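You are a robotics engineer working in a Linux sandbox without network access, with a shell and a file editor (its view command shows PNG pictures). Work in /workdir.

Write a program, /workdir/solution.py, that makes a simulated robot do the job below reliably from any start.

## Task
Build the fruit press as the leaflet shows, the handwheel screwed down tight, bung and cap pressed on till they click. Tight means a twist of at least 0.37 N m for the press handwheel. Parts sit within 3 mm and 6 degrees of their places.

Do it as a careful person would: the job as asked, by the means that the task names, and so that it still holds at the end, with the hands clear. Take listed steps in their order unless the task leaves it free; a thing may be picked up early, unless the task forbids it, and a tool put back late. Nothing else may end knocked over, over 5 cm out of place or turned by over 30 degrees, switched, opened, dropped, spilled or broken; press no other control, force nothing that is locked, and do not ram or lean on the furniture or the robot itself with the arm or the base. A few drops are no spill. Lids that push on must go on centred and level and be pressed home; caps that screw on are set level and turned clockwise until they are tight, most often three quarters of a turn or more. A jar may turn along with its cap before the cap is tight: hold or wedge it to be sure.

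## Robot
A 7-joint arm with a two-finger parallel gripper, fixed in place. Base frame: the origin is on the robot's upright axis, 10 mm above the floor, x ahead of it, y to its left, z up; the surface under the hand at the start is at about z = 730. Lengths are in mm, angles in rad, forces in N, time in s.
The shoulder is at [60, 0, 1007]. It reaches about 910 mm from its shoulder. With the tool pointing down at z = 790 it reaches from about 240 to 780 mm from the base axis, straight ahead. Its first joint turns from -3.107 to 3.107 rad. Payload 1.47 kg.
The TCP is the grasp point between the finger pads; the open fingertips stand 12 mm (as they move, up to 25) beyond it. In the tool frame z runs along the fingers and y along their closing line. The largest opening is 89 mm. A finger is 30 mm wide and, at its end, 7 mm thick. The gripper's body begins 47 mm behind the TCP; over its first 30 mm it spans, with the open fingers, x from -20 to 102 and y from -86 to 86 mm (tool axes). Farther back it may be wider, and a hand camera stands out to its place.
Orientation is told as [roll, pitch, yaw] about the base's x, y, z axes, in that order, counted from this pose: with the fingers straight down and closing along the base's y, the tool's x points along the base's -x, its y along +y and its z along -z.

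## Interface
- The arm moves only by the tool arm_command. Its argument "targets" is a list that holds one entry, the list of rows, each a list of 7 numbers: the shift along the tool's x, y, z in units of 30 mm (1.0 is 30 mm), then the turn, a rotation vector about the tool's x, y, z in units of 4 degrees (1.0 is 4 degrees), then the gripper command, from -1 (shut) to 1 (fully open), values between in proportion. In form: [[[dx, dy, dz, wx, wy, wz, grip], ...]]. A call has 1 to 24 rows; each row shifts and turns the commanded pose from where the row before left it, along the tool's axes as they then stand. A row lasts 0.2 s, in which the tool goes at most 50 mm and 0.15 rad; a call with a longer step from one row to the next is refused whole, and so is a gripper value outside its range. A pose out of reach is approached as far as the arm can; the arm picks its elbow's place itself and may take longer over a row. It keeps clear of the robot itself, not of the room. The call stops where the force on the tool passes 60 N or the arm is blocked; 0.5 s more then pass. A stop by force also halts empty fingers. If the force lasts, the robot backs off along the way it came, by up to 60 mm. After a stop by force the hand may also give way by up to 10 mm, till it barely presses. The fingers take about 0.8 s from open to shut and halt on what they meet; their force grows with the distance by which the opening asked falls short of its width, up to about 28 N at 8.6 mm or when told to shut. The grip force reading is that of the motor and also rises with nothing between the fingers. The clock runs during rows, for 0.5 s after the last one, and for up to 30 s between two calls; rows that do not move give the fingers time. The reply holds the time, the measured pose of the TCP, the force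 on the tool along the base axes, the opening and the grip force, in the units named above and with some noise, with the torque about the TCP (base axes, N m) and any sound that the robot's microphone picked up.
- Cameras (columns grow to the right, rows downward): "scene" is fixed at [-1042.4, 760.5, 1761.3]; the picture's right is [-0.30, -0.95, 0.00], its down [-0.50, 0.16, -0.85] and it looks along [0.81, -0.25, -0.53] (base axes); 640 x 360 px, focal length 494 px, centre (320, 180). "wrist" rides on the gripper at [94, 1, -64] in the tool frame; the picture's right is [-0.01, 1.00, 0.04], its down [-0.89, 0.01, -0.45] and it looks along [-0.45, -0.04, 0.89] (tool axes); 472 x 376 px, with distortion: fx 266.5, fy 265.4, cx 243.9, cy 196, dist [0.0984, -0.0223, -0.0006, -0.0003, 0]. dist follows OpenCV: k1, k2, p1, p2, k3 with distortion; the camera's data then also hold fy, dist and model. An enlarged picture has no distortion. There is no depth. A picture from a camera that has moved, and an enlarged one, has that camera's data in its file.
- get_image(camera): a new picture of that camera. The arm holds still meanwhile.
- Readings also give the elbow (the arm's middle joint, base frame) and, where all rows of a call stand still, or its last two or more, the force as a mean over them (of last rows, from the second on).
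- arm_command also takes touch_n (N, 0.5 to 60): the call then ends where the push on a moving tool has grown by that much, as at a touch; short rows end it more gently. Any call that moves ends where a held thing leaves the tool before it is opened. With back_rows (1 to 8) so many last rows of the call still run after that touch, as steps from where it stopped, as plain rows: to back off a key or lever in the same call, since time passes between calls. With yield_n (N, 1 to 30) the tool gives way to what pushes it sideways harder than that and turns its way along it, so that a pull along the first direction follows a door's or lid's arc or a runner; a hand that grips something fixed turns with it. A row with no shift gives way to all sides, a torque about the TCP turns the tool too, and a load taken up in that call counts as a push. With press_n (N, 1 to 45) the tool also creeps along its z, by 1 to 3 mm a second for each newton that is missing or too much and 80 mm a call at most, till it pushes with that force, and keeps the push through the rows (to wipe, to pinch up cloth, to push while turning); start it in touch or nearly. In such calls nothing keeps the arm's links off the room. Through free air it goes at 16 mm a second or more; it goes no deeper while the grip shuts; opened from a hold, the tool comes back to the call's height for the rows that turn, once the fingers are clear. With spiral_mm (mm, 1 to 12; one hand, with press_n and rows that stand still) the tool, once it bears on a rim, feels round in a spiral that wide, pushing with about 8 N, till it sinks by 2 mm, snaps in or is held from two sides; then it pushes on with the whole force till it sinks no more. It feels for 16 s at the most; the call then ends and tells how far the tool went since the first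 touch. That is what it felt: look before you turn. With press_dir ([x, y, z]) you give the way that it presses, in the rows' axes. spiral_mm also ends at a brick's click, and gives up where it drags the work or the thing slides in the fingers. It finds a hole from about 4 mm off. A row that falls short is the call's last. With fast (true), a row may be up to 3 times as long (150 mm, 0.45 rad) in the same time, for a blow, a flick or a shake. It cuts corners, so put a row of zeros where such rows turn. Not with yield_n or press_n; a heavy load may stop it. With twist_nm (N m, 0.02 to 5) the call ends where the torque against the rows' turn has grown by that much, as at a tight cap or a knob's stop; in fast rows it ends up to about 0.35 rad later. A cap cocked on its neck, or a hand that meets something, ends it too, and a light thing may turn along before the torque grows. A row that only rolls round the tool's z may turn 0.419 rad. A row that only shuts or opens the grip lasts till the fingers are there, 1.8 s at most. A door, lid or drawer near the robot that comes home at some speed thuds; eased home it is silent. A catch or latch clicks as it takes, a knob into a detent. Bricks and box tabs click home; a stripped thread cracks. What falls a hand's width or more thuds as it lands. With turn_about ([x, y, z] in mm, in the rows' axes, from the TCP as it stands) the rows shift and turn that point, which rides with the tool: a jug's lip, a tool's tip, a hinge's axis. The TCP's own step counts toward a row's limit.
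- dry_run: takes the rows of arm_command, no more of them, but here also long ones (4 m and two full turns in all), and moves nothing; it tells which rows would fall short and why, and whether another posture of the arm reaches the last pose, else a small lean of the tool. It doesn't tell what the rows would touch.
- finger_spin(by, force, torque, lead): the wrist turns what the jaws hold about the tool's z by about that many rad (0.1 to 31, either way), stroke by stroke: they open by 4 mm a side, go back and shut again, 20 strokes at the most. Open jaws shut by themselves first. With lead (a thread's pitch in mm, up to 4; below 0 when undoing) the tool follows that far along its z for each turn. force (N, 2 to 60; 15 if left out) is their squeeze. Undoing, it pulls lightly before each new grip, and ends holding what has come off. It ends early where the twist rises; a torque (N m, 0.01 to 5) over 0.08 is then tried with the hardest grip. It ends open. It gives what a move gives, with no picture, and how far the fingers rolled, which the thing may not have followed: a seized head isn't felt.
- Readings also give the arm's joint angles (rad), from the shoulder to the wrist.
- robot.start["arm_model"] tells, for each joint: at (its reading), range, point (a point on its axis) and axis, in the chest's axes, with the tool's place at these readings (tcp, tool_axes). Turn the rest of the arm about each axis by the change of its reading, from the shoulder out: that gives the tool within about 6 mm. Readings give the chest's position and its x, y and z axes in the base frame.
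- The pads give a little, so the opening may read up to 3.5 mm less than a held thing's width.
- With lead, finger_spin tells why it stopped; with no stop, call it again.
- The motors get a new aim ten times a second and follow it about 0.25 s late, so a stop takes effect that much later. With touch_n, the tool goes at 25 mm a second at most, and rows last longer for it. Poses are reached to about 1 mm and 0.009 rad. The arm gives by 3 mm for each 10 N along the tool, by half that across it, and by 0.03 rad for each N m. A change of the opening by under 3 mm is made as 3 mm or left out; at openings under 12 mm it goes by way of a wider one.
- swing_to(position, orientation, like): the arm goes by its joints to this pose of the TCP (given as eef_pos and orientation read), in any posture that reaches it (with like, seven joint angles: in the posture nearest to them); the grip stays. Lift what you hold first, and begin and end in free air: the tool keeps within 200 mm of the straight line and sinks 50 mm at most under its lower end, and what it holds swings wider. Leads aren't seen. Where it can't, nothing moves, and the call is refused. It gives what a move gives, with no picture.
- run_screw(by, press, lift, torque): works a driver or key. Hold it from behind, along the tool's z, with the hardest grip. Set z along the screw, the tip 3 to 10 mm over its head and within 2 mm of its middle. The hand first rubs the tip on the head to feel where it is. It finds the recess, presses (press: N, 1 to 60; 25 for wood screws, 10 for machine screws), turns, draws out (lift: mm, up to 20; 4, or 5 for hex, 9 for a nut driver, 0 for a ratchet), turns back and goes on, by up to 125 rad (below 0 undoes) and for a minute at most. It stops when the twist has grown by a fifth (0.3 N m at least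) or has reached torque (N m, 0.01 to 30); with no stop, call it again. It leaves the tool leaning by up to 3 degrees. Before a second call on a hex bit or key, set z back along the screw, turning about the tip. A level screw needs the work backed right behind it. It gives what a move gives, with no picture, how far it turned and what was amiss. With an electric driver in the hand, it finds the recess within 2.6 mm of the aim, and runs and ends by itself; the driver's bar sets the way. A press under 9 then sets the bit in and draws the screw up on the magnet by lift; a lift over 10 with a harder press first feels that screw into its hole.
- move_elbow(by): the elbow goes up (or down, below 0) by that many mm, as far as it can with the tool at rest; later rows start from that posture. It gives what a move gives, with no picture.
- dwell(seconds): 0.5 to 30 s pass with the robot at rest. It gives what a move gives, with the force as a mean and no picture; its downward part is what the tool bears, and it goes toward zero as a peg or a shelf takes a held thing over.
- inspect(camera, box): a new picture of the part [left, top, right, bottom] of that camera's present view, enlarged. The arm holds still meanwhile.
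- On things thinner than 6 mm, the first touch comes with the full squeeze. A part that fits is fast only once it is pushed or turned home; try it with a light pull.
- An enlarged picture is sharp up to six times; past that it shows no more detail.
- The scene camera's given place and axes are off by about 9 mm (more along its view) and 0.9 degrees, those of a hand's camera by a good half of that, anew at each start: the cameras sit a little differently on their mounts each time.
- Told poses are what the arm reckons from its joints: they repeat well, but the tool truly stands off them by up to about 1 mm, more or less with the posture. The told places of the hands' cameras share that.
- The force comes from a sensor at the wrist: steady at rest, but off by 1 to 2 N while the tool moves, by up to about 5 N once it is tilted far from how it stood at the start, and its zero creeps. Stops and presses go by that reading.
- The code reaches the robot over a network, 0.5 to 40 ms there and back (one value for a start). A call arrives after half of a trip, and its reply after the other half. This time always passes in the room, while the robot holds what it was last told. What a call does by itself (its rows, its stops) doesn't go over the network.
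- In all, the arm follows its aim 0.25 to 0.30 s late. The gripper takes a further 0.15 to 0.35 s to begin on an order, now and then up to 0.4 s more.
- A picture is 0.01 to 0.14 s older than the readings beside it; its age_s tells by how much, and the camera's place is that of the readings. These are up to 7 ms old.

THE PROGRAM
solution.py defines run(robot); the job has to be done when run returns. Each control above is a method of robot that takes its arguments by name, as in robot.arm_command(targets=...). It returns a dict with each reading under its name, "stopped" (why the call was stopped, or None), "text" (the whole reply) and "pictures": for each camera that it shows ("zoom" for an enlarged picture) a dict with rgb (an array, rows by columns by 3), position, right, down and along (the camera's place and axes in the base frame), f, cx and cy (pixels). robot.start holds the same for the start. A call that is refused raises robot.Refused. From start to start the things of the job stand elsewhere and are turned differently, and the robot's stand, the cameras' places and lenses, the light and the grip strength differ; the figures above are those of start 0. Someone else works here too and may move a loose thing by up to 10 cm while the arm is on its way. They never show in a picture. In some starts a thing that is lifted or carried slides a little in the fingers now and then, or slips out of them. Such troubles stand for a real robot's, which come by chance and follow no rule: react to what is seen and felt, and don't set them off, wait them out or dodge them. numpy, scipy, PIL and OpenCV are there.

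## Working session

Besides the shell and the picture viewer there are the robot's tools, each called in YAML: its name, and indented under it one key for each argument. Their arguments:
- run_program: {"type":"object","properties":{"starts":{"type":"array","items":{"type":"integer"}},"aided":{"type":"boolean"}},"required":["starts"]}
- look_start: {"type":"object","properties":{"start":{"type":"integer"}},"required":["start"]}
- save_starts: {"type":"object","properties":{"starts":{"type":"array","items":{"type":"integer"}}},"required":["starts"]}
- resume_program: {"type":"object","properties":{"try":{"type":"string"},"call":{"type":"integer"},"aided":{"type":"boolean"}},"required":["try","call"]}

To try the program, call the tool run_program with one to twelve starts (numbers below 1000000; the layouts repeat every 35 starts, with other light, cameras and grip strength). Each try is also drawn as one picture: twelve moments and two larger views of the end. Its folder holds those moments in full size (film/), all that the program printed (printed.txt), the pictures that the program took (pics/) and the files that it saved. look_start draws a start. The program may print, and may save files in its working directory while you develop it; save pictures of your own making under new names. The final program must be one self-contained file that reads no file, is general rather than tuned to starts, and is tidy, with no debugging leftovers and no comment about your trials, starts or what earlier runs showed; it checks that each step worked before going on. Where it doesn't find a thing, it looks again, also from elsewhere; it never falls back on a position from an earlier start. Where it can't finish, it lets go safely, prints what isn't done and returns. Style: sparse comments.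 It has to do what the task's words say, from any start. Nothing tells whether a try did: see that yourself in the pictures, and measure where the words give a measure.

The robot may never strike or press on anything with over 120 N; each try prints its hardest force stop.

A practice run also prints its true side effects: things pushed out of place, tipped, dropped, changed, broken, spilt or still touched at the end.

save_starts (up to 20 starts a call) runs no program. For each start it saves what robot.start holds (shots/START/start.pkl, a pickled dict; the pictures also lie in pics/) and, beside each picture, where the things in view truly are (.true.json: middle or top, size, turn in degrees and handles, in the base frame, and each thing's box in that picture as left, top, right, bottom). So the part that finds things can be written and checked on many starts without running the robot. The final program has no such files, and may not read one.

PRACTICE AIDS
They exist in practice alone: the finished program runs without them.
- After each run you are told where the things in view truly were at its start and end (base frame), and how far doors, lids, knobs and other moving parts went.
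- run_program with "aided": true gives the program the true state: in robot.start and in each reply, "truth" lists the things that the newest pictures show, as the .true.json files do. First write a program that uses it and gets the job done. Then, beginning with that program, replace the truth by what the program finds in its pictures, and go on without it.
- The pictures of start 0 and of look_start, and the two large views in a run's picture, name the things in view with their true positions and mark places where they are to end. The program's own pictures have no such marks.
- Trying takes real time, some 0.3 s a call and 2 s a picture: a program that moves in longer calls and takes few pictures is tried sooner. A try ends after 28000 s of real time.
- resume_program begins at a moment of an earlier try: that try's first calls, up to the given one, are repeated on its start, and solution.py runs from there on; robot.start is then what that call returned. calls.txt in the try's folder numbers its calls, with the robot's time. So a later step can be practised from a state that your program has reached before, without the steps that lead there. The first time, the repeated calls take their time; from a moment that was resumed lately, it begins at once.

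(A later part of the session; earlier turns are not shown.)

run_program:
  starts: [13,14,15,16,17,18,19,20,21,22,23]

```text
start 13: the program ran to its end; ended at 50 s after 78 calls; force stops 0; side effects: none; picture: runs/017_start13/film.png
truly, at the start (base frame, mm): oak stave middle [378.0, 535.0, 787.0], turned -173.0 degrees; oak stave middle [383.0, 496.0, 787.0], turned -173.0 degrees; oak stave middle [387.0, 456.0, 787.0], turned -173.0 degrees; oak stave middle [392.0, 417.0, 787.0], turned -173.0 degrees; oak stave middle [396.0, 378.0, 787.0], turned -173.0 degrees; oak stave middle [438.0, 542.0, 787.0], turned -173.0 degrees; oak stave middle [442.0, 503.0, 787.0], turned -173.0 degrees; oak stave middle [447.0, 463.0, 787.0], turned -173.0 degrees; oak stave middle [451.0, 424.0, 787.0], turned -173.0 degrees; oak stave middle [456.0, 385.0, 787.0], turned -173.0 degrees; basket hoop middle [413.0, -104.0, 749.0], turned -37.0 degrees; drain grid middle [448.0, -242.0, 747.0], turned -27.0 degrees; pressing plate middle [624.0, 16.0, 768.0], turned -157.0 degrees; pressing block middle [547.0, -350.0, 749.0], turned 138.0 degrees; pressing block middle [308.0, 572.0, 749.0], turned -45.0 degrees; thrust ring middle [340.0, 163.0, 743.0], turned 10.0 degrees
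truly, at the end (base frame, mm): oak stave middle [378.0, 535.0, 787.0], turned -173.0 degrees; oak stave middle [383.0, 496.0, 787.0], turned -173.0 degrees; oak stave middle [387.0, 456.0, 787.0], turned -173.0 degrees; oak stave middle [392.0, 417.0, 787.0], turned -173.0 degrees; oak stave middle [396.0, 378.0, 787.0], turned -173.0 degrees; oak stave middle [438.0, 542.0, 787.0], turned -173.0 degrees; oak stave middle [442.0, 503.0, 787.0], turned -173.0 degrees; oak stave middle [447.0, 463.0, 787.0], turned -173.0 degrees; oak stave middle [451.0, 424.0, 787.0], turned -173.0 degrees; oak stave middle [456.0, 385.0, 787.0], turned -173.0 degrees; basket hoop middle [413.0, -104.0, 749.0], turned -37.0 degrees; drain grid middle [448.0, -242.0, 747.0], turned -27.0 degrees; pressing plate middle [624.0, 16.0, 768.0], turned -157.0 degrees; pressing block middle [547.0, -350.0, 749.0], turned 138.0 degrees; pressing block middle [308.0, 572.0, 749.0], turned -45.0 degrees; thrust ring middle [340.0, 163.0, 743.0], turned 10.0 degrees
   dry would fall short: row 20, 21, 22, 23, 24 (row 20: joint 1 at its end (1 is at the shoulder); short by 21.0 mm and 0.035 rad; another posture of the arm reaches the last p
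skip 599.2559632373511
   dry would fall short: row 20 (row 20: joint 1 at its end (1 is at the shoulder); short by 21.0 mm and 0.052 rad; another posture of the arm reaches the last pose)
skip 599.2559632373511

start 14: the program ran to its end; ended at 45 s after 82 calls; force stops 0; side effects: none; picture: runs/017_start14/film.png
truly, at the start (base frame, mm): oak stave middle [30.0, 528.0, 784.0], turned -121.0 degrees; oak stave middle [65.0, 507.0, 784.0], turned -121.0 degrees; oak stave middle [99.0, 486.0, 784.0], turned -121.0 degrees; oak stave middle [134.0, 464.0, 784.0], turned -121.0 degrees; oak stave middle [168.0, 443.0, 784.0], turned -121.0 degrees; oak stave middle [62.0, 580.0, 784.0], turned -121.0 degrees; oak stave middle [97.0, 559.0, 784.0], turned -121.0 degrees; oak stave middle [131.0, 538.0, 784.0], turned -121.0 degrees; oak stave middle [166.0, 517.0, 784.0], turned -121.0 degrees; oak stave middle [200.0, 496.0, 784.0], turned -121.0 degrees; basket hoop middle [476.0, 75.0, 745.0], turned 65.0 degrees; drain grid middle [778.0, 56.0, 743.0], turned -103.0 degrees; pressing plate middle [593.0, 194.0, 764.0], turned 148.0 degrees; pressing block middle [685.0, 119.0, 745.0], turned 43.0 degrees; pressing block middle [569.0, -8.0, 745.0], turned -26.0 degrees; thrust ring middle [367.0, 143.0, 739.0], turned -85.0 degrees
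truly, at the end (base frame, mm): oak stave middle [30.0, 528.0, 784.0], turned -121.0 degrees; oak stave middle [65.0, 507.0, 784.0], turned -121.0 degrees; oak stave middle [99.0, 486.0, 784.0], turned -121.0 degrees; oak stave middle [134.0, 464.0, 784.0], turned -121.0 degrees; oak stave middle [168.0, 443.0, 784.0], turned -121.0 degrees; oak stave middle [62.0, 580.0, 784.0], turned -121.0 degrees; oak stave middle [97.0, 559.0, 784.0], turned -121.0 degrees; oak stave middle [131.0, 538.0, 784.0], turned -121.0 degrees; oak stave middle [166.0, 517.0, 784.0], turned -121.0 degrees; oak stave middle [200.0, 496.0, 784.0], turned -121.0 degrees; basket hoop middle [476.0, 75.0, 745.0], turned 65.0 degrees; drain grid middle [778.0, 56.0, 743.0], turned -103.0 degrees; pressing plate middle [593.0, 194.0, 764.0], turned 148.0 degrees; pressing block middle [685.0, 119.0, 745.0], turned 43.0 degrees; pressing block middle [569.0, -8.0, 745.0], turned -26.0 degrees; thrust ring middle [367.0, 143.0, 739.0], turned -85.0 degrees

start 15: the program ran to its end; ended at 53 s after 83 calls; force stops 0; side effects: none; picture: runs/017_start15/film.png
truly, at the start (base frame, mm): oak stave middle [701.0, 178.0, 793.0], turned 142.0 degrees; oak stave middle [676.0, 146.0, 793.0], turned 142.0 degrees; oak stave middle [651.0, 115.0, 793.0], turned 142.0 degrees; oak stave middle [626.0, 83.0, 793.0], turned 142.0 degrees; oak stave middle [601.0, 51.0, 793.0], turned 142.0 degrees; oak stave middle [749.0, 140.0, 793.0], turned 142.0 degrees; oak stave middle [724.0, 108.0, 793.0], turned 142.0 degrees; oak stave middle [699.0, 77.0, 793.0], turned 142.0 degrees; oak stave middle [674.0, 45.0, 793.0], turned 142.0 degrees; oak stave middle [649.0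, 14.0, 793.0], turned 142.0 degrees; basket hoop middle [383.0, -341.0, 754.0], turned 118.0 degrees; drain grid middle [252.0, -516.0, 751.0], turned 66.0 degrees; pressing plate middle [541.0, -390.0, 773.0], turned 71.0 degrees; pressing block middle [597.0, -493.0, 753.0], turned 129.0 degrees; pressing block middle [535.0, -547.0, 753.0], turned -151.0 degrees; thrust ring middle [502.0, -70.0, 748.0], turned 94.0 degrees
truly, at the end (base frame, mm): oak stave middle [701.0, 178.0, 793.0], turned 142.0 degrees; oak stave middle [676.0, 146.0, 793.0], turned 142.0 degrees; oak stave middle [651.0, 115.0, 793.0], turned 142.0 degrees; oak stave middle [626.0, 83.0, 793.0], turned 142.0 degrees; oak stave middle [601.0, 51.0, 793.0], turned 142.0 degrees; oak stave middle [749.0, 140.0, 793.0], turned 142.0 degrees; oak stave middle [724.0, 108.0, 793.0], turned 142.0 degrees; oak stave middle [699.0, 77.0, 793.0], turned 142.0 degrees; oak stave middle [674.0, 45.0, 793.0], turned 142.0 degrees; oak stave middle [649.0, 14.0, 793.0], turned 142.0 degrees; basket hoop middle [383.0, -341.0, 754.0], turned 118.0 degrees; drain grid middle [252.0, -516.0, 751.0], turned 66.0 degrees; pressing plate middle [541.0, -390.0, 773.0], turned 71.0 degrees; pressing block middle [597.0, -493.0, 753.0], turned 129.0 degrees; pressing block middle [535.0, -547.0, 753.0], turned -151.0 degrees; thrust ring middle [502.0, -70.0, 748.0], turned 94.0 degrees

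start 16: the program ran to its end; ended at 31 s after 48 calls; force stops 0; side effects: none; picture: runs/017_start16/film.png
truly, at the start (base frame, mm): oak stave middle [527.0, 333.0, 786.0], turned 164.0 degrees; oak stave middle [516.0, 293.0, 786.0], turned 164.0 degrees; oak stave middle [504.0, 253.0, 786.0], turned 164.0 degrees; oak stave middle [493.0, 213.0, 786.0], turned 164.0 degrees; oak stave middle [481.0, 172.0, 786.0], turned 164.0 degrees; oak stave middle [589.0, 315.0, 786.0], turned 164.0 degrees; oak stave middle [577.0, 275.0, 786.0], turned 164.0 degrees; oak stave middle [565.0, 235.0, 786.0], turned 164.0 degrees; oak stave middle [554.0, 195.0, 786.0], turned 164.0 degrees; oak stave middle [542.0, 155.0, 786.0], turned 164.0 degrees; basket hoop middle [418.0, -333.0, 746.0], turned 112.0 degrees; drain grid middle [612.0, -482.0, 743.0], turned 104.0 degrees; pressing plate middle [649.0, -276.0, 765.0], turned 80.0 degrees; pressing block middle [701.0, -400.0, 745.0], turned -78.0 degrees; pressing block middle [855.0, -339.0, 745.0], turned -141.0 degrees; thrust ring middle [394.0, -139.0, 739.0], turned -127.0 degrees
truly, at the end (base frame, mm): oak stave middle [527.0, 333.0, 786.0], turned 164.0 degrees; oak stave middle [516.0, 293.0, 786.0], turned 164.0 degrees; oak stave middle [504.0, 253.0, 786.0], turned 164.0 degrees; oak stave middle [493.0, 213.0, 786.0], turned 164.0 degrees; oak stave middle [481.0, 172.0, 786.0], turned 164.0 degrees; oak stave middle [589.0, 315.0, 786.0], turned 164.0 degrees; oak stave middle [577.0, 275.0, 786.0], turned 164.0 degrees; oak stave middle [565.0, 235.0, 786.0], turned 164.0 degrees; oak stave middle [554.0, 195.0, 786.0], turned 164.0 degrees; oak stave middle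 [542.0, 155.0, 786.0], turned 164.0 degrees; basket hoop middle [418.0, -333.0, 746.0], turned 112.0 degrees; drain grid middle [612.0, -482.0, 743.0], turned 104.0 degrees; pressing plate middle [649.0, -276.0, 765.0], turned 80.0 degrees; pressing block middle [701.0, -400.0, 745.0], turned -78.0 degrees; pressing block middle [855.0, -339.0, 745.0], turned -141.0 degrees; thrust ring middle [394.0, -139.0, 739.0], turned -127.0 degrees
   dry would fall short: row 6 (row 6: the arm would meet the robot's body; short by 6.0 mm and 0.035 rad; another posture of the arm reaches the last pose)
skip 436.10612613647095
   dry would fall short: row 6 (row 6: the arm would meet the robot's body; short by 10.0 mm and 0.087 rad; another posture of the arm reaches the last pose)
skip 597.275732112365
   dry would fall short: row 3 (row 3: the arm would meet the robot's body; short by 5.0 mm and 0.035 rad; another posture of the arm reaches the last pose)
skip 523.8764741591439
   dry would fall short: row 3 (row 3: the arm would meet the robot's body; short by 20.0 mm and 0.105 rad; another posture of the arm reaches the last pose)
skip 599.2559632373511
   dry would fall short: row 2 (row 2: the arm would meet the robot's body; short by 21.0 mm and 0.122 rad; another posture of the arm reaches the last pose)
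skip 599.2559632373511
   dry would fall short: row 2 (row 2: the arm would meet the robot's body; short by 5.0 mm and 0.035 rad; another posture of the arm reaches the last pose)
skip 599.2559632373511
   dry would fall short: row 3 (row 3: the arm would meet the robot's body; short by 21.0 mm and 0.14 rad; another posture of the arm reaches the last pose)
skip 599.2559632373511
   dry would fall short: row 3 (row 3: the arm would meet the robot's body; short by 21.0 mm and 0.14 rad; another posture of the arm reaches the last pose)
skip 599.2559632373511
   dry would fall short: row 3 (row 3: the arm would meet the robot's body; short by 8.0 mm and 0.052 rad; another posture of the arm reaches the last pose)
skip 599.2559632373511
   dry would fall short: row 4 (row 4: the arm would meet the robot's body; short by 18.0 mm and 0.105 rad; another posture of the arm reaches the last pose)
skip 599.2559632373511
   dry would fall short: row 4 (row 4: the arm would meet the robot's body; short by 19.0 mm and 0.087 rad; another posture of the arm reaches the last pose)
skip 599.2559632373511
   dry would fall short: row 5 (row 5: the arm would meet the robot's body; short by 21.0 mm and 0.087 rad; another posture of the arm reaches the last pose)
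skip 599.2559632373511

start 17: the program ran to its end; ended at 47 s after 82 calls; force stops 0; side effects: none; picture: runs/017_start17/film.png
truly, at the start (base frame, mm): oak stave middle [179.0, 602.0, 788.0], turned -148.0 degrees; oak stave middle [202.0, 567.0, 788.0], turned -148.0 degrees; oak stave middle [224.0, 531.0, 788.0], turned 30.0 degrees; oak stave middle [247.0, 496.0, 788.0], turned -148.0 degrees; oak stave middle [270.0, 460.0, 788.0], turned -148.0 degrees; oak stave middle [234.0, 637.0, 788.0], turned -148.0 degrees; oak stave middle [256.0, 601.0, 788.0], turned -148.0 degrees; oak stave middle [279.0, 566.0, 788.0], turned -148.0 degrees; oak stave middle [301.0, 530.0, 788.0], turned -148.0 degrees; oak stave middle [324.0, 494.0, 788.0], turned -148.0 degrees; basket hoop middle [562.0, 42.0, 747.0], turned 85.0 degrees; drain grid middle [647.0, -74.0, 745.0], turned -62.0 degrees; pressing plate middle [688.0, 254.0, 767.0], turned 169.0 degrees; pressing block middle [894.0, 124.0, 747.0], turned 45.0 degrees; pressing block middle [73.0, 579.0, 747.0], turned -129.0 degrees; thrust ring middle [423.0, 136.0, 741.0], turned -132.0 degrees
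truly, at the end (base frame, mm): oak stave middle [179.0, 602.0, 788.0], turned -148.0 degrees; oak stave middle [202.0, 567.0, 788.0], turned -148.0 degrees; oak stave middle [224.0, 531.0, 788.0], turned 30.0 degrees; oak stave middle [247.0, 496.0, 788.0], turned -148.0 degrees; oak stave middle [270.0, 460.0, 788.0], turned -148.0 degrees; oak stave middle [234.0, 637.0, 788.0], turned -148.0 degrees; oak stave middle [256.0, 601.0, 788.0], turned -148.0 degrees; oak stave middle [279.0, 566.0, 788.0], turned -148.0 degrees; oak stave middle [301.0, 530.0, 788.0], turned -148.0 degrees; oak stave middle [324.0, 494.0, 788.0], turned -148.0 degrees; basket hoop middle [562.0, 42.0, 747.0], turned 85.0 degrees; drain grid middle [647.0, -74.0, 745.0], turned -62.0 degrees; pressing plate middle [688.0, 254.0, 767.0], turned 169.0 degrees; pressing block middle [894.0, 124.0, 747.0], turned 45.0 degrees; pressing block middle [73.0, 579.0, 747.0], turned -129.0 degrees; thrust ring middle [423.0, 136.0, 741.0], turned -132.0 degrees

start 18: the program ran to its end; ended at 47 s after 82 calls; force stops 0; side effects: none; picture: runs/017_start18/film.png
truly, at the start (base frame, mm): oak stave middle [318.0, 517.0, 786.0], turned 171.0 degrees; oak stave middle [311.0, 477.0, 786.0], turned 171.0 degrees; oak stave middle [305.0, 438.0, 786.0], turned 171.0 degrees; oak stave middle [298.0, 398.0, 786.0], turned 169.0 degrees; oak stave middle [292.0, 359.0, 786.0], turned 171.0 degrees; oak stave middle [378.0, 507.0, 786.0], turned 171.0 degrees; oak stave middle [372.0, 468.0, 786.0], turned 171.0 degrees; oak stave middle [365.0, 428.0, 786.0], turned 171.0 degrees; oak stave middle [358.0, 388.0, 786.0], turned 171.0 degrees; oak stave middle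 [352.0, 349.0, 786.0], turned 171.0 degrees; basket hoop middle [465.0, -142.0, 747.0], turned -173.0 degrees; drain grid middle [530.0, -317.0, 745.0], turned 108.0 degrees; pressing plate middle [630.0, -106.0, 766.0], turned 161.0 degrees; pressing block middle [399.0, -397.0, 747.0], turned -70.0 degrees; pressing block middle [357.0, -314.0, 747.0], turned -90.0 degrees; thrust ring middle [417.0, 304.0, 741.0], turned -13.0 degrees
truly, at the end (base frame, mm): oak stave middle [318.0, 517.0, 786.0], turned 171.0 degrees; oak stave middle [311.0, 477.0, 786.0], turned 171.0 degrees; oak stave middle [305.0, 438.0, 786.0], turned 171.0 degrees; oak stave middle [298.0, 398.0, 786.0], turned 169.0 degrees; oak stave middle [292.0, 359.0, 786.0], turned 171.0 degrees; oak stave middle [378.0, 507.0, 786.0], turned 171.0 degrees; oak stave middle [372.0, 468.0, 786.0], turned 171.0 degrees; oak stave middle [365.0, 428.0, 786.0], turned 171.0 degrees; oak stave middle [358.0, 388.0, 786.0], turned 171.0 degrees; oak stave middle [352.0, 349.0, 786.0], turned 171.0 degrees; basket hoop middle [465.0, -142.0, 747.0], turned -173.0 degrees; drain grid middle [530.0, -317.0, 745.0], turned 108.0 degrees; pressing block middle [399.0, -397.0, 747.0], turned -70.0 degrees; pressing block middle [357.0, -314.0, 747.0], turned -90.0 degrees; press handwheel middle [470.0, 324.0, 746.0], turned 109.0 degrees; spindle cap middle [547.0, 315.0, 746.0], turned -7.0 degrees

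start 19: the program ran to its end; ended at 44 s after 82 calls; force stops 0; side effects: none; picture: runs/017_start19/film.png
truly, at the start (base frame, mm): oak stave middle [157.0, 507.0, 789.0], turned -132.0 degrees; oak stave middle [189.0, 478.0, 789.0], turned -132.0 degrees; oak stave middle [221.0, 450.0, 789.0], turned -132.0 degrees; oak stave middle [253.0, 421.0, 789.0], turned -132.0 degrees; oak stave middle [285.0, 393.0, 789.0], turned -128.0 degrees; oak stave middle [200.0, 555.0, 789.0], turned -132.0 degrees; oak stave middle [232.0, 527.0, 789.0], turned -132.0 degrees; oak stave middle [264.0, 498.0, 789.0], turned -132.0 degrees; oak stave middle [296.0, 470.0, 789.0], turned -132.0 degrees; oak stave middle [328.0, 442.0, 789.0], turned -132.0 degrees; basket hoop middle [501.0, 16.0, 748.0], turned 16.0 degrees; drain grid middle [846.0, 168.0, 745.0], turned -45.0 degrees; pressing plate middle [692.0, 139.0, 768.0], turned -136.0 degrees; pressing block middle [658.0, -71.0, 747.0], turned -77.0 degrees; pressing block middle [609.0, -132.0, 747.0], turned -90.0 degrees; thrust ring middle [526.0, 189.0, 741.0], turned 142.0 degrees
truly, at the end (base frame, mm): oak stave middle [157.0, 507.0, 789.0], turned -132.0 degrees; oak stave middle [189.0, 478.0, 789.0], turned -132.0 degrees; oak stave middle [221.0, 450.0, 789.0], turned -132.0 degrees; oak stave middle [253.0, 421.0, 789.0], turned -132.0 degrees; oak stave middle [285.0, 393.0, 789.0], turned -128.0 degrees; oak stave middle [200.0, 555.0, 789.0], turned -132.0 degrees; oak stave middle [232.0, 527.0, 789.0], turned -132.0 degrees; oak stave middle [264.0, 498.0, 789.0], turned -132.0 degrees; oak stave middle [296.0, 470.0, 789.0], turned -132.0 degrees; oak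 stave middle [328.0, 442.0, 789.0], turned -132.0 degrees; basket hoop middle [501.0, 16.0, 748.0], turned 16.0 degrees; drain grid middle [846.0, 168.0, 745.0], turned -45.0 degrees; pressing plate middle [692.0, 139.0, 768.0], turned -136.0 degrees; pressing block middle [658.0, -71.0, 747.0], turned -77.0 degrees; pressing block middle [609.0, -132.0, 747.0], turned -90.0 degrees; thrust ring middle [526.0, 189.0, 741.0], turned 142.0 degrees

start 20: the program ran to its end; ended at 47 s after 82 calls; force stops 0; side effects: none; picture: runs/017_start20/film.png
truly, at the start (base frame, mm): oak stave middle [146.0, 725.0, 797.0], turned -150.0 degrees; oak stave middle [166.0, 690.0, 797.0], turned -150.0 degrees; oak stave middle [186.0, 656.0, 797.0], turned -150.0 degrees; oak stave middle [206.0, 622.0, 797.0], turned -150.0 degrees; oak stave middle [226.0, 587.0, 797.0], turned -150.0 degrees; oak stave middle [198.0, 755.0, 797.0], turned -150.0 degrees; oak stave middle [218.0, 721.0, 797.0], turned -150.0 degrees; oak stave middle [238.0, 687.0, 797.0], turned -150.0 degrees; oak stave middle [258.0, 652.0, 797.0], turned -150.0 degrees; oak stave middle [278.0, 618.0, 797.0], turned -150.0 degrees; basket hoop middle [433.0, 154.0, 758.0], turned 22.0 degrees; drain grid middle [535.0, 11.0, 756.0], turned -13.0 degrees; pressing plate middle [596.0, 294.0, 777.0], turned -8.0 degrees; pressing block middle [597.0, -77.0, 758.0], turned -61.0 degrees; pressing block middle [769.0, 362.0, 758.0], turned -123.0 degrees; thrust ring middle [466.0, 292.0, 752.0], turned 55.0 degrees
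truly, at the end (base frame, mm): oak stave middle [146.0, 725.0, 797.0], turned -150.0 degrees; oak stave middle [166.0, 690.0, 797.0], turned -150.0 degrees; oak stave middle [186.0, 656.0, 797.0], turned -150.0 degrees; oak stave middle [206.0, 622.0, 797.0], turned -150.0 degrees; oak stave middle [226.0, 587.0, 797.0], turned -150.0 degrees; oak stave middle [198.0, 755.0, 797.0], turned -150.0 degrees; oak stave middle [218.0, 721.0, 797.0], turned -150.0 degrees; oak stave middle [238.0, 687.0, 797.0], turned -150.0 degrees; oak stave middle [258.0, 652.0, 797.0], turned -150.0 degrees; oak stave middle [278.0, 618.0, 797.0], turned -150.0 degrees; basket hoop middle [433.0, 154.0, 758.0], turned 22.0 degrees; drain grid middle [535.0, 11.0, 756.0], turned -13.0 degrees; pressing plate middle [596.0, 294.0, 777.0], turned -8.0 degrees; pressing block middle [597.0, -77.0, 758.0], turned -61.0 degrees; pressing block middle [769.0, 362.0, 758.0], turned -123.0 degrees; thrust ring middle [466.0, 292.0, 752.0], turned 55.0 degrees

start 21: the program ran to its end; ended at 50 s after 75 calls; force stops 0; side effects: none; picture: runs/017_start21/film.png
truly, at the start (base frame, mm): oak stave middle [378.0, 468.0, 787.0], turned -178.0 degrees; oak stave middle [379.0, 428.0, 787.0], turned -178.0 degrees; oak stave middle [380.0, 389.0, 787.0], turned -178.0 degrees; oak stave middle [381.0, 349.0, 787.0], turned -178.0 degrees; oak stave middle [383.0, 309.0, 787.0], turned -178.0 degrees; oak stave middle [438.0, 469.0, 787.0], turned -178.0 degrees; oak stave middle [439.0, 430.0, 787.0], turned -178.0 degrees; oak stave middle [441.0, 390.0, 787.0], turned 5.0 degrees; oak stave middle [442.0, 351.0, 787.0], turned -178.0 degrees; oak stave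 middle [443.0, 311.0, 787.0], turned 3.0 degrees; basket hoop middle [493.0, -123.0, 748.0], turned -92.0 degrees; drain grid middle [698.0, -236.0, 746.0], turned -100.0 degrees; pressing plate middle [631.0, -49.0, 767.0], turned 2.0 degrees; pressing block middle [374.0, 583.0, 748.0], turned -130.0 degrees; pressing block middle [817.0, 67.0, 748.0], turned -140.0 degrees; thrust ring middle [413.0, 71.0, 742.0], turned -47.0 degrees
truly, at the end (base frame, mm): oak stave middle [378.0, 468.0, 787.0], turned -178.0 degrees; oak stave middle [379.0, 428.0, 787.0], turned -178.0 degrees; oak stave middle [380.0, 389.0, 787.0], turned -178.0 degrees; oak stave middle [381.0, 349.0, 787.0], turned -178.0 degrees; oak stave middle [383.0, 309.0, 787.0], turned -178.0 degrees; oak stave middle [438.0, 469.0, 787.0], turned -178.0 degrees; oak stave middle [439.0, 430.0, 787.0], turned -178.0 degrees; oak stave middle [441.0, 390.0, 787.0], turned 5.0 degrees; oak stave middle [442.0, 351.0, 787.0], turned -178.0 degrees; oak stave middle [443.0, 311.0, 787.0], turned 3.0 degrees; basket hoop middle [493.0, -123.0, 748.0], turned -92.0 degrees; drain grid middle [698.0, -236.0, 746.0], turned -100.0 degrees; pressing plate middle [631.0, -49.0, 767.0], turned 2.0 degrees; pressing block middle [374.0, 583.0, 748.0], turned -130.0 degrees; thrust ring middle [413.0, 71.0, 742.0], turned -47.0 degrees; press handwheel middle [578.0, -258.0, 747.0], turned 157.0 degrees
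   dry would fall short: row 8 (row 8: the arm would meet the robot's body; short by 7.0 mm and 0.035 rad; another posture of the arm reaches the last pose)
skip 442.42992779089377
   dry would fall short: row 22, 23, 24 (row 22: joint 1 at its end (1 is at the shoulder); short by 19.0 mm and 0.035 rad; another posture of the arm reaches the last pose)
skip 599.2559632373511
   dry would fall short: row 5 (row 5: the arm would meet the robot's body; short by 5.0 mm and 0.017 rad; another posture of the arm reaches the last pose)
skip 599.2559632373512

start 22: the program ran to its end; ended at 41 s after 76 calls; force stops 0; side effects: none; picture: runs/017_start22/film.png
truly, at the start (base frame, mm): oak stave middle [492.0, 551.0, 794.0], turned 165.0 degrees; oak stave middle [481.0, 510.0, 794.0], turned 165.0 degrees; oak stave middle [470.0, 470.0, 794.0], turned 165.0 degrees; oak stave middle [459.0, 430.0, 794.0], turned 165.0 degrees; oak stave middle [449.0, 390.0, 794.0], turned 165.0 degrees; oak stave middle [553.0, 534.0, 794.0], turned 165.0 degrees; oak stave middle [542.0, 494.0, 794.0], turned 165.0 degrees; oak stave middle [531.0, 454.0, 794.0], turned 165.0 degrees; oak stave middle [521.0, 414.0, 794.0], turned 165.0 degrees; oak stave middle [510.0, 373.0, 794.0], turned 165.0 degrees; basket hoop middle [524.0, -138.0, 754.0], turned -66.0 degrees; drain grid middle [721.0, -209.0, 751.0], turned 56.0 degrees; pressing plate middle [652.0, -66.0, 773.0], turned -107.0 degrees; pressing block middle [508.0, -364.0, 753.0], turned -108.0 degrees; pressing block middle [630.0, 420.0, 753.0], turned -35.0 degrees; thrust ring middle [487.0, 315.0, 747.0], turned -106.0 degrees
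truly, at the end (base frame, mm): oak stave middle [492.0, 551.0, 794.0], turned 165.0 degrees; oak stave middle [481.0, 510.0, 794.0], turned 165.0 degrees; oak stave middle [470.0, 470.0, 794.0], turned 165.0 degrees; oak stave middle [459.0, 430.0, 794.0], turned 165.0 degrees; oak stave middle [449.0, 390.0, 794.0], turned 165.0 degrees; oak stave middle [553.0, 534.0, 794.0], turned 165.0 degrees; oak stave middle [542.0, 494.0, 794.0], turned 165.0 degrees; oak stave middle [531.0, 454.0, 794.0], turned 165.0 degrees; oak stave middle [521.0, 414.0, 794.0], turned 165.0 degrees; oak stave middle [510.0, 373.0, 794.0], turned 165.0 degrees; basket hoop middle [524.0, -138.0, 754.0], turned -66.0 degrees; drain grid middle [721.0, -209.0, 751.0], turned 56.0 degrees; pressing plate middle [652.0, -66.0, 773.0], turned -107.0 degrees; pressing block middle [508.0, -364.0, 753.0], turned -108.0 degrees; pressing block middle [630.0, 420.0, 753.0], turned -35.0 degrees; thrust ring middle [487.0, 315.0, 747.0], turned -106.0 degrees
   dry would fall short: row 20, 21, 22, 23, 24 (row 20: joint 1 at its end (1 is at the shoulder); short by 33.0 mm and 0.07 rad; another posture of the arm reaches the last po
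skip 599.2559632373511
   dry would fall short: row 20 (row 20: joint 1 at its end (1 is at the shoulder); short by 20.0 mm and 0.035 rad; another posture of the arm reaches the last pose)
skip 599.2559632373511

start 23: the program ran to its end; ended at 48 s after 82 calls; force stops 0; side effects: none; picture: runs/017_start23/film.png
truly, at the start (base frame, mm): oak stave middle [91.0, 475.0, 780.0], turned -133.0 degrees; oak stave middle [120.0, 448.0, 780.0], turned -133.0 degrees; oak stave middle [148.0, 422.0, 780.0], turned -133.0 degrees; oak stave middle [177.0, 395.0, 780.0], turned -133.0 degrees; oak stave middle [205.0, 369.0, 780.0], turned -133.0 degrees; oak stave middle [131.0, 518.0, 780.0], turned -135.0 degrees; oak stave middle [160.0, 492.0, 780.0], turned -133.0 degrees; oak stave middle [189.0, 465.0, 780.0], turned -133.0 degrees; oak stave middle [217.0, 439.0, 780.0], turned -133.0 degrees; oak stave middle [246.0, 412.0, 780.0], turned -133.0 degrees; basket hoop middle [505.0, 144.0, 742.0], turned 178.0 degrees; drain grid middle [575.0, 9.0, 740.0], turned -51.0 degrees; pressing plate middle [578.0, 339.0, 761.0], turned -168.0 degrees; pressing block middle [768.0, 306.0, 742.0], turned -123.0 degrees; pressing block middle [37.0, 643.0, 742.0], turned -22.0 degrees; thrust ring middle [324.0, 273.0, 737.0], turned 79.0 degrees
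truly, at the end (base frame, mm): oak stave middle [91.0, 475.0, 780.0], turned -133.0 degrees; oak stave middle [120.0, 448.0, 780.0], turned -133.0 degrees; oak stave middle [148.0, 422.0, 780.0], turned -133.0 degrees; oak stave middle [177.0, 395.0, 780.0], turned -133.0 degrees; oak stave middle [205.0, 369.0, 780.0], turned -133.0 degrees; oak stave middle [131.0, 518.0, 780.0], turned -135.0 degrees; oak stave middle [160.0, 492.0, 780.0], turned -133.0 degrees; oak stave middle [189.0, 465.0, 780.0], turned -133.0 degrees; oak stave middle [217.0, 439.0, 780.0], turned -133.0 degrees; oak stave middle [246.0, 412.0, 780.0], turned -133.0 degrees; basket hoop middle [505.0, 144.0, 742.0], turned 178.0 degrees; drain grid middle [575.0, 9.0, 740.0], turned -51.0 degrees; pressing plate middle [578.0, 339.0, 761.0], turned -168.0 degrees; pressing block middle [768.0, 306.0, 742.0], turned -123.0 degrees; pressing block middle [37.0, 643.0, 742.0], turned -22.0 degrees; thrust ring middle [324.0, 273.0, 737.0], turned 79.0 degrees
```

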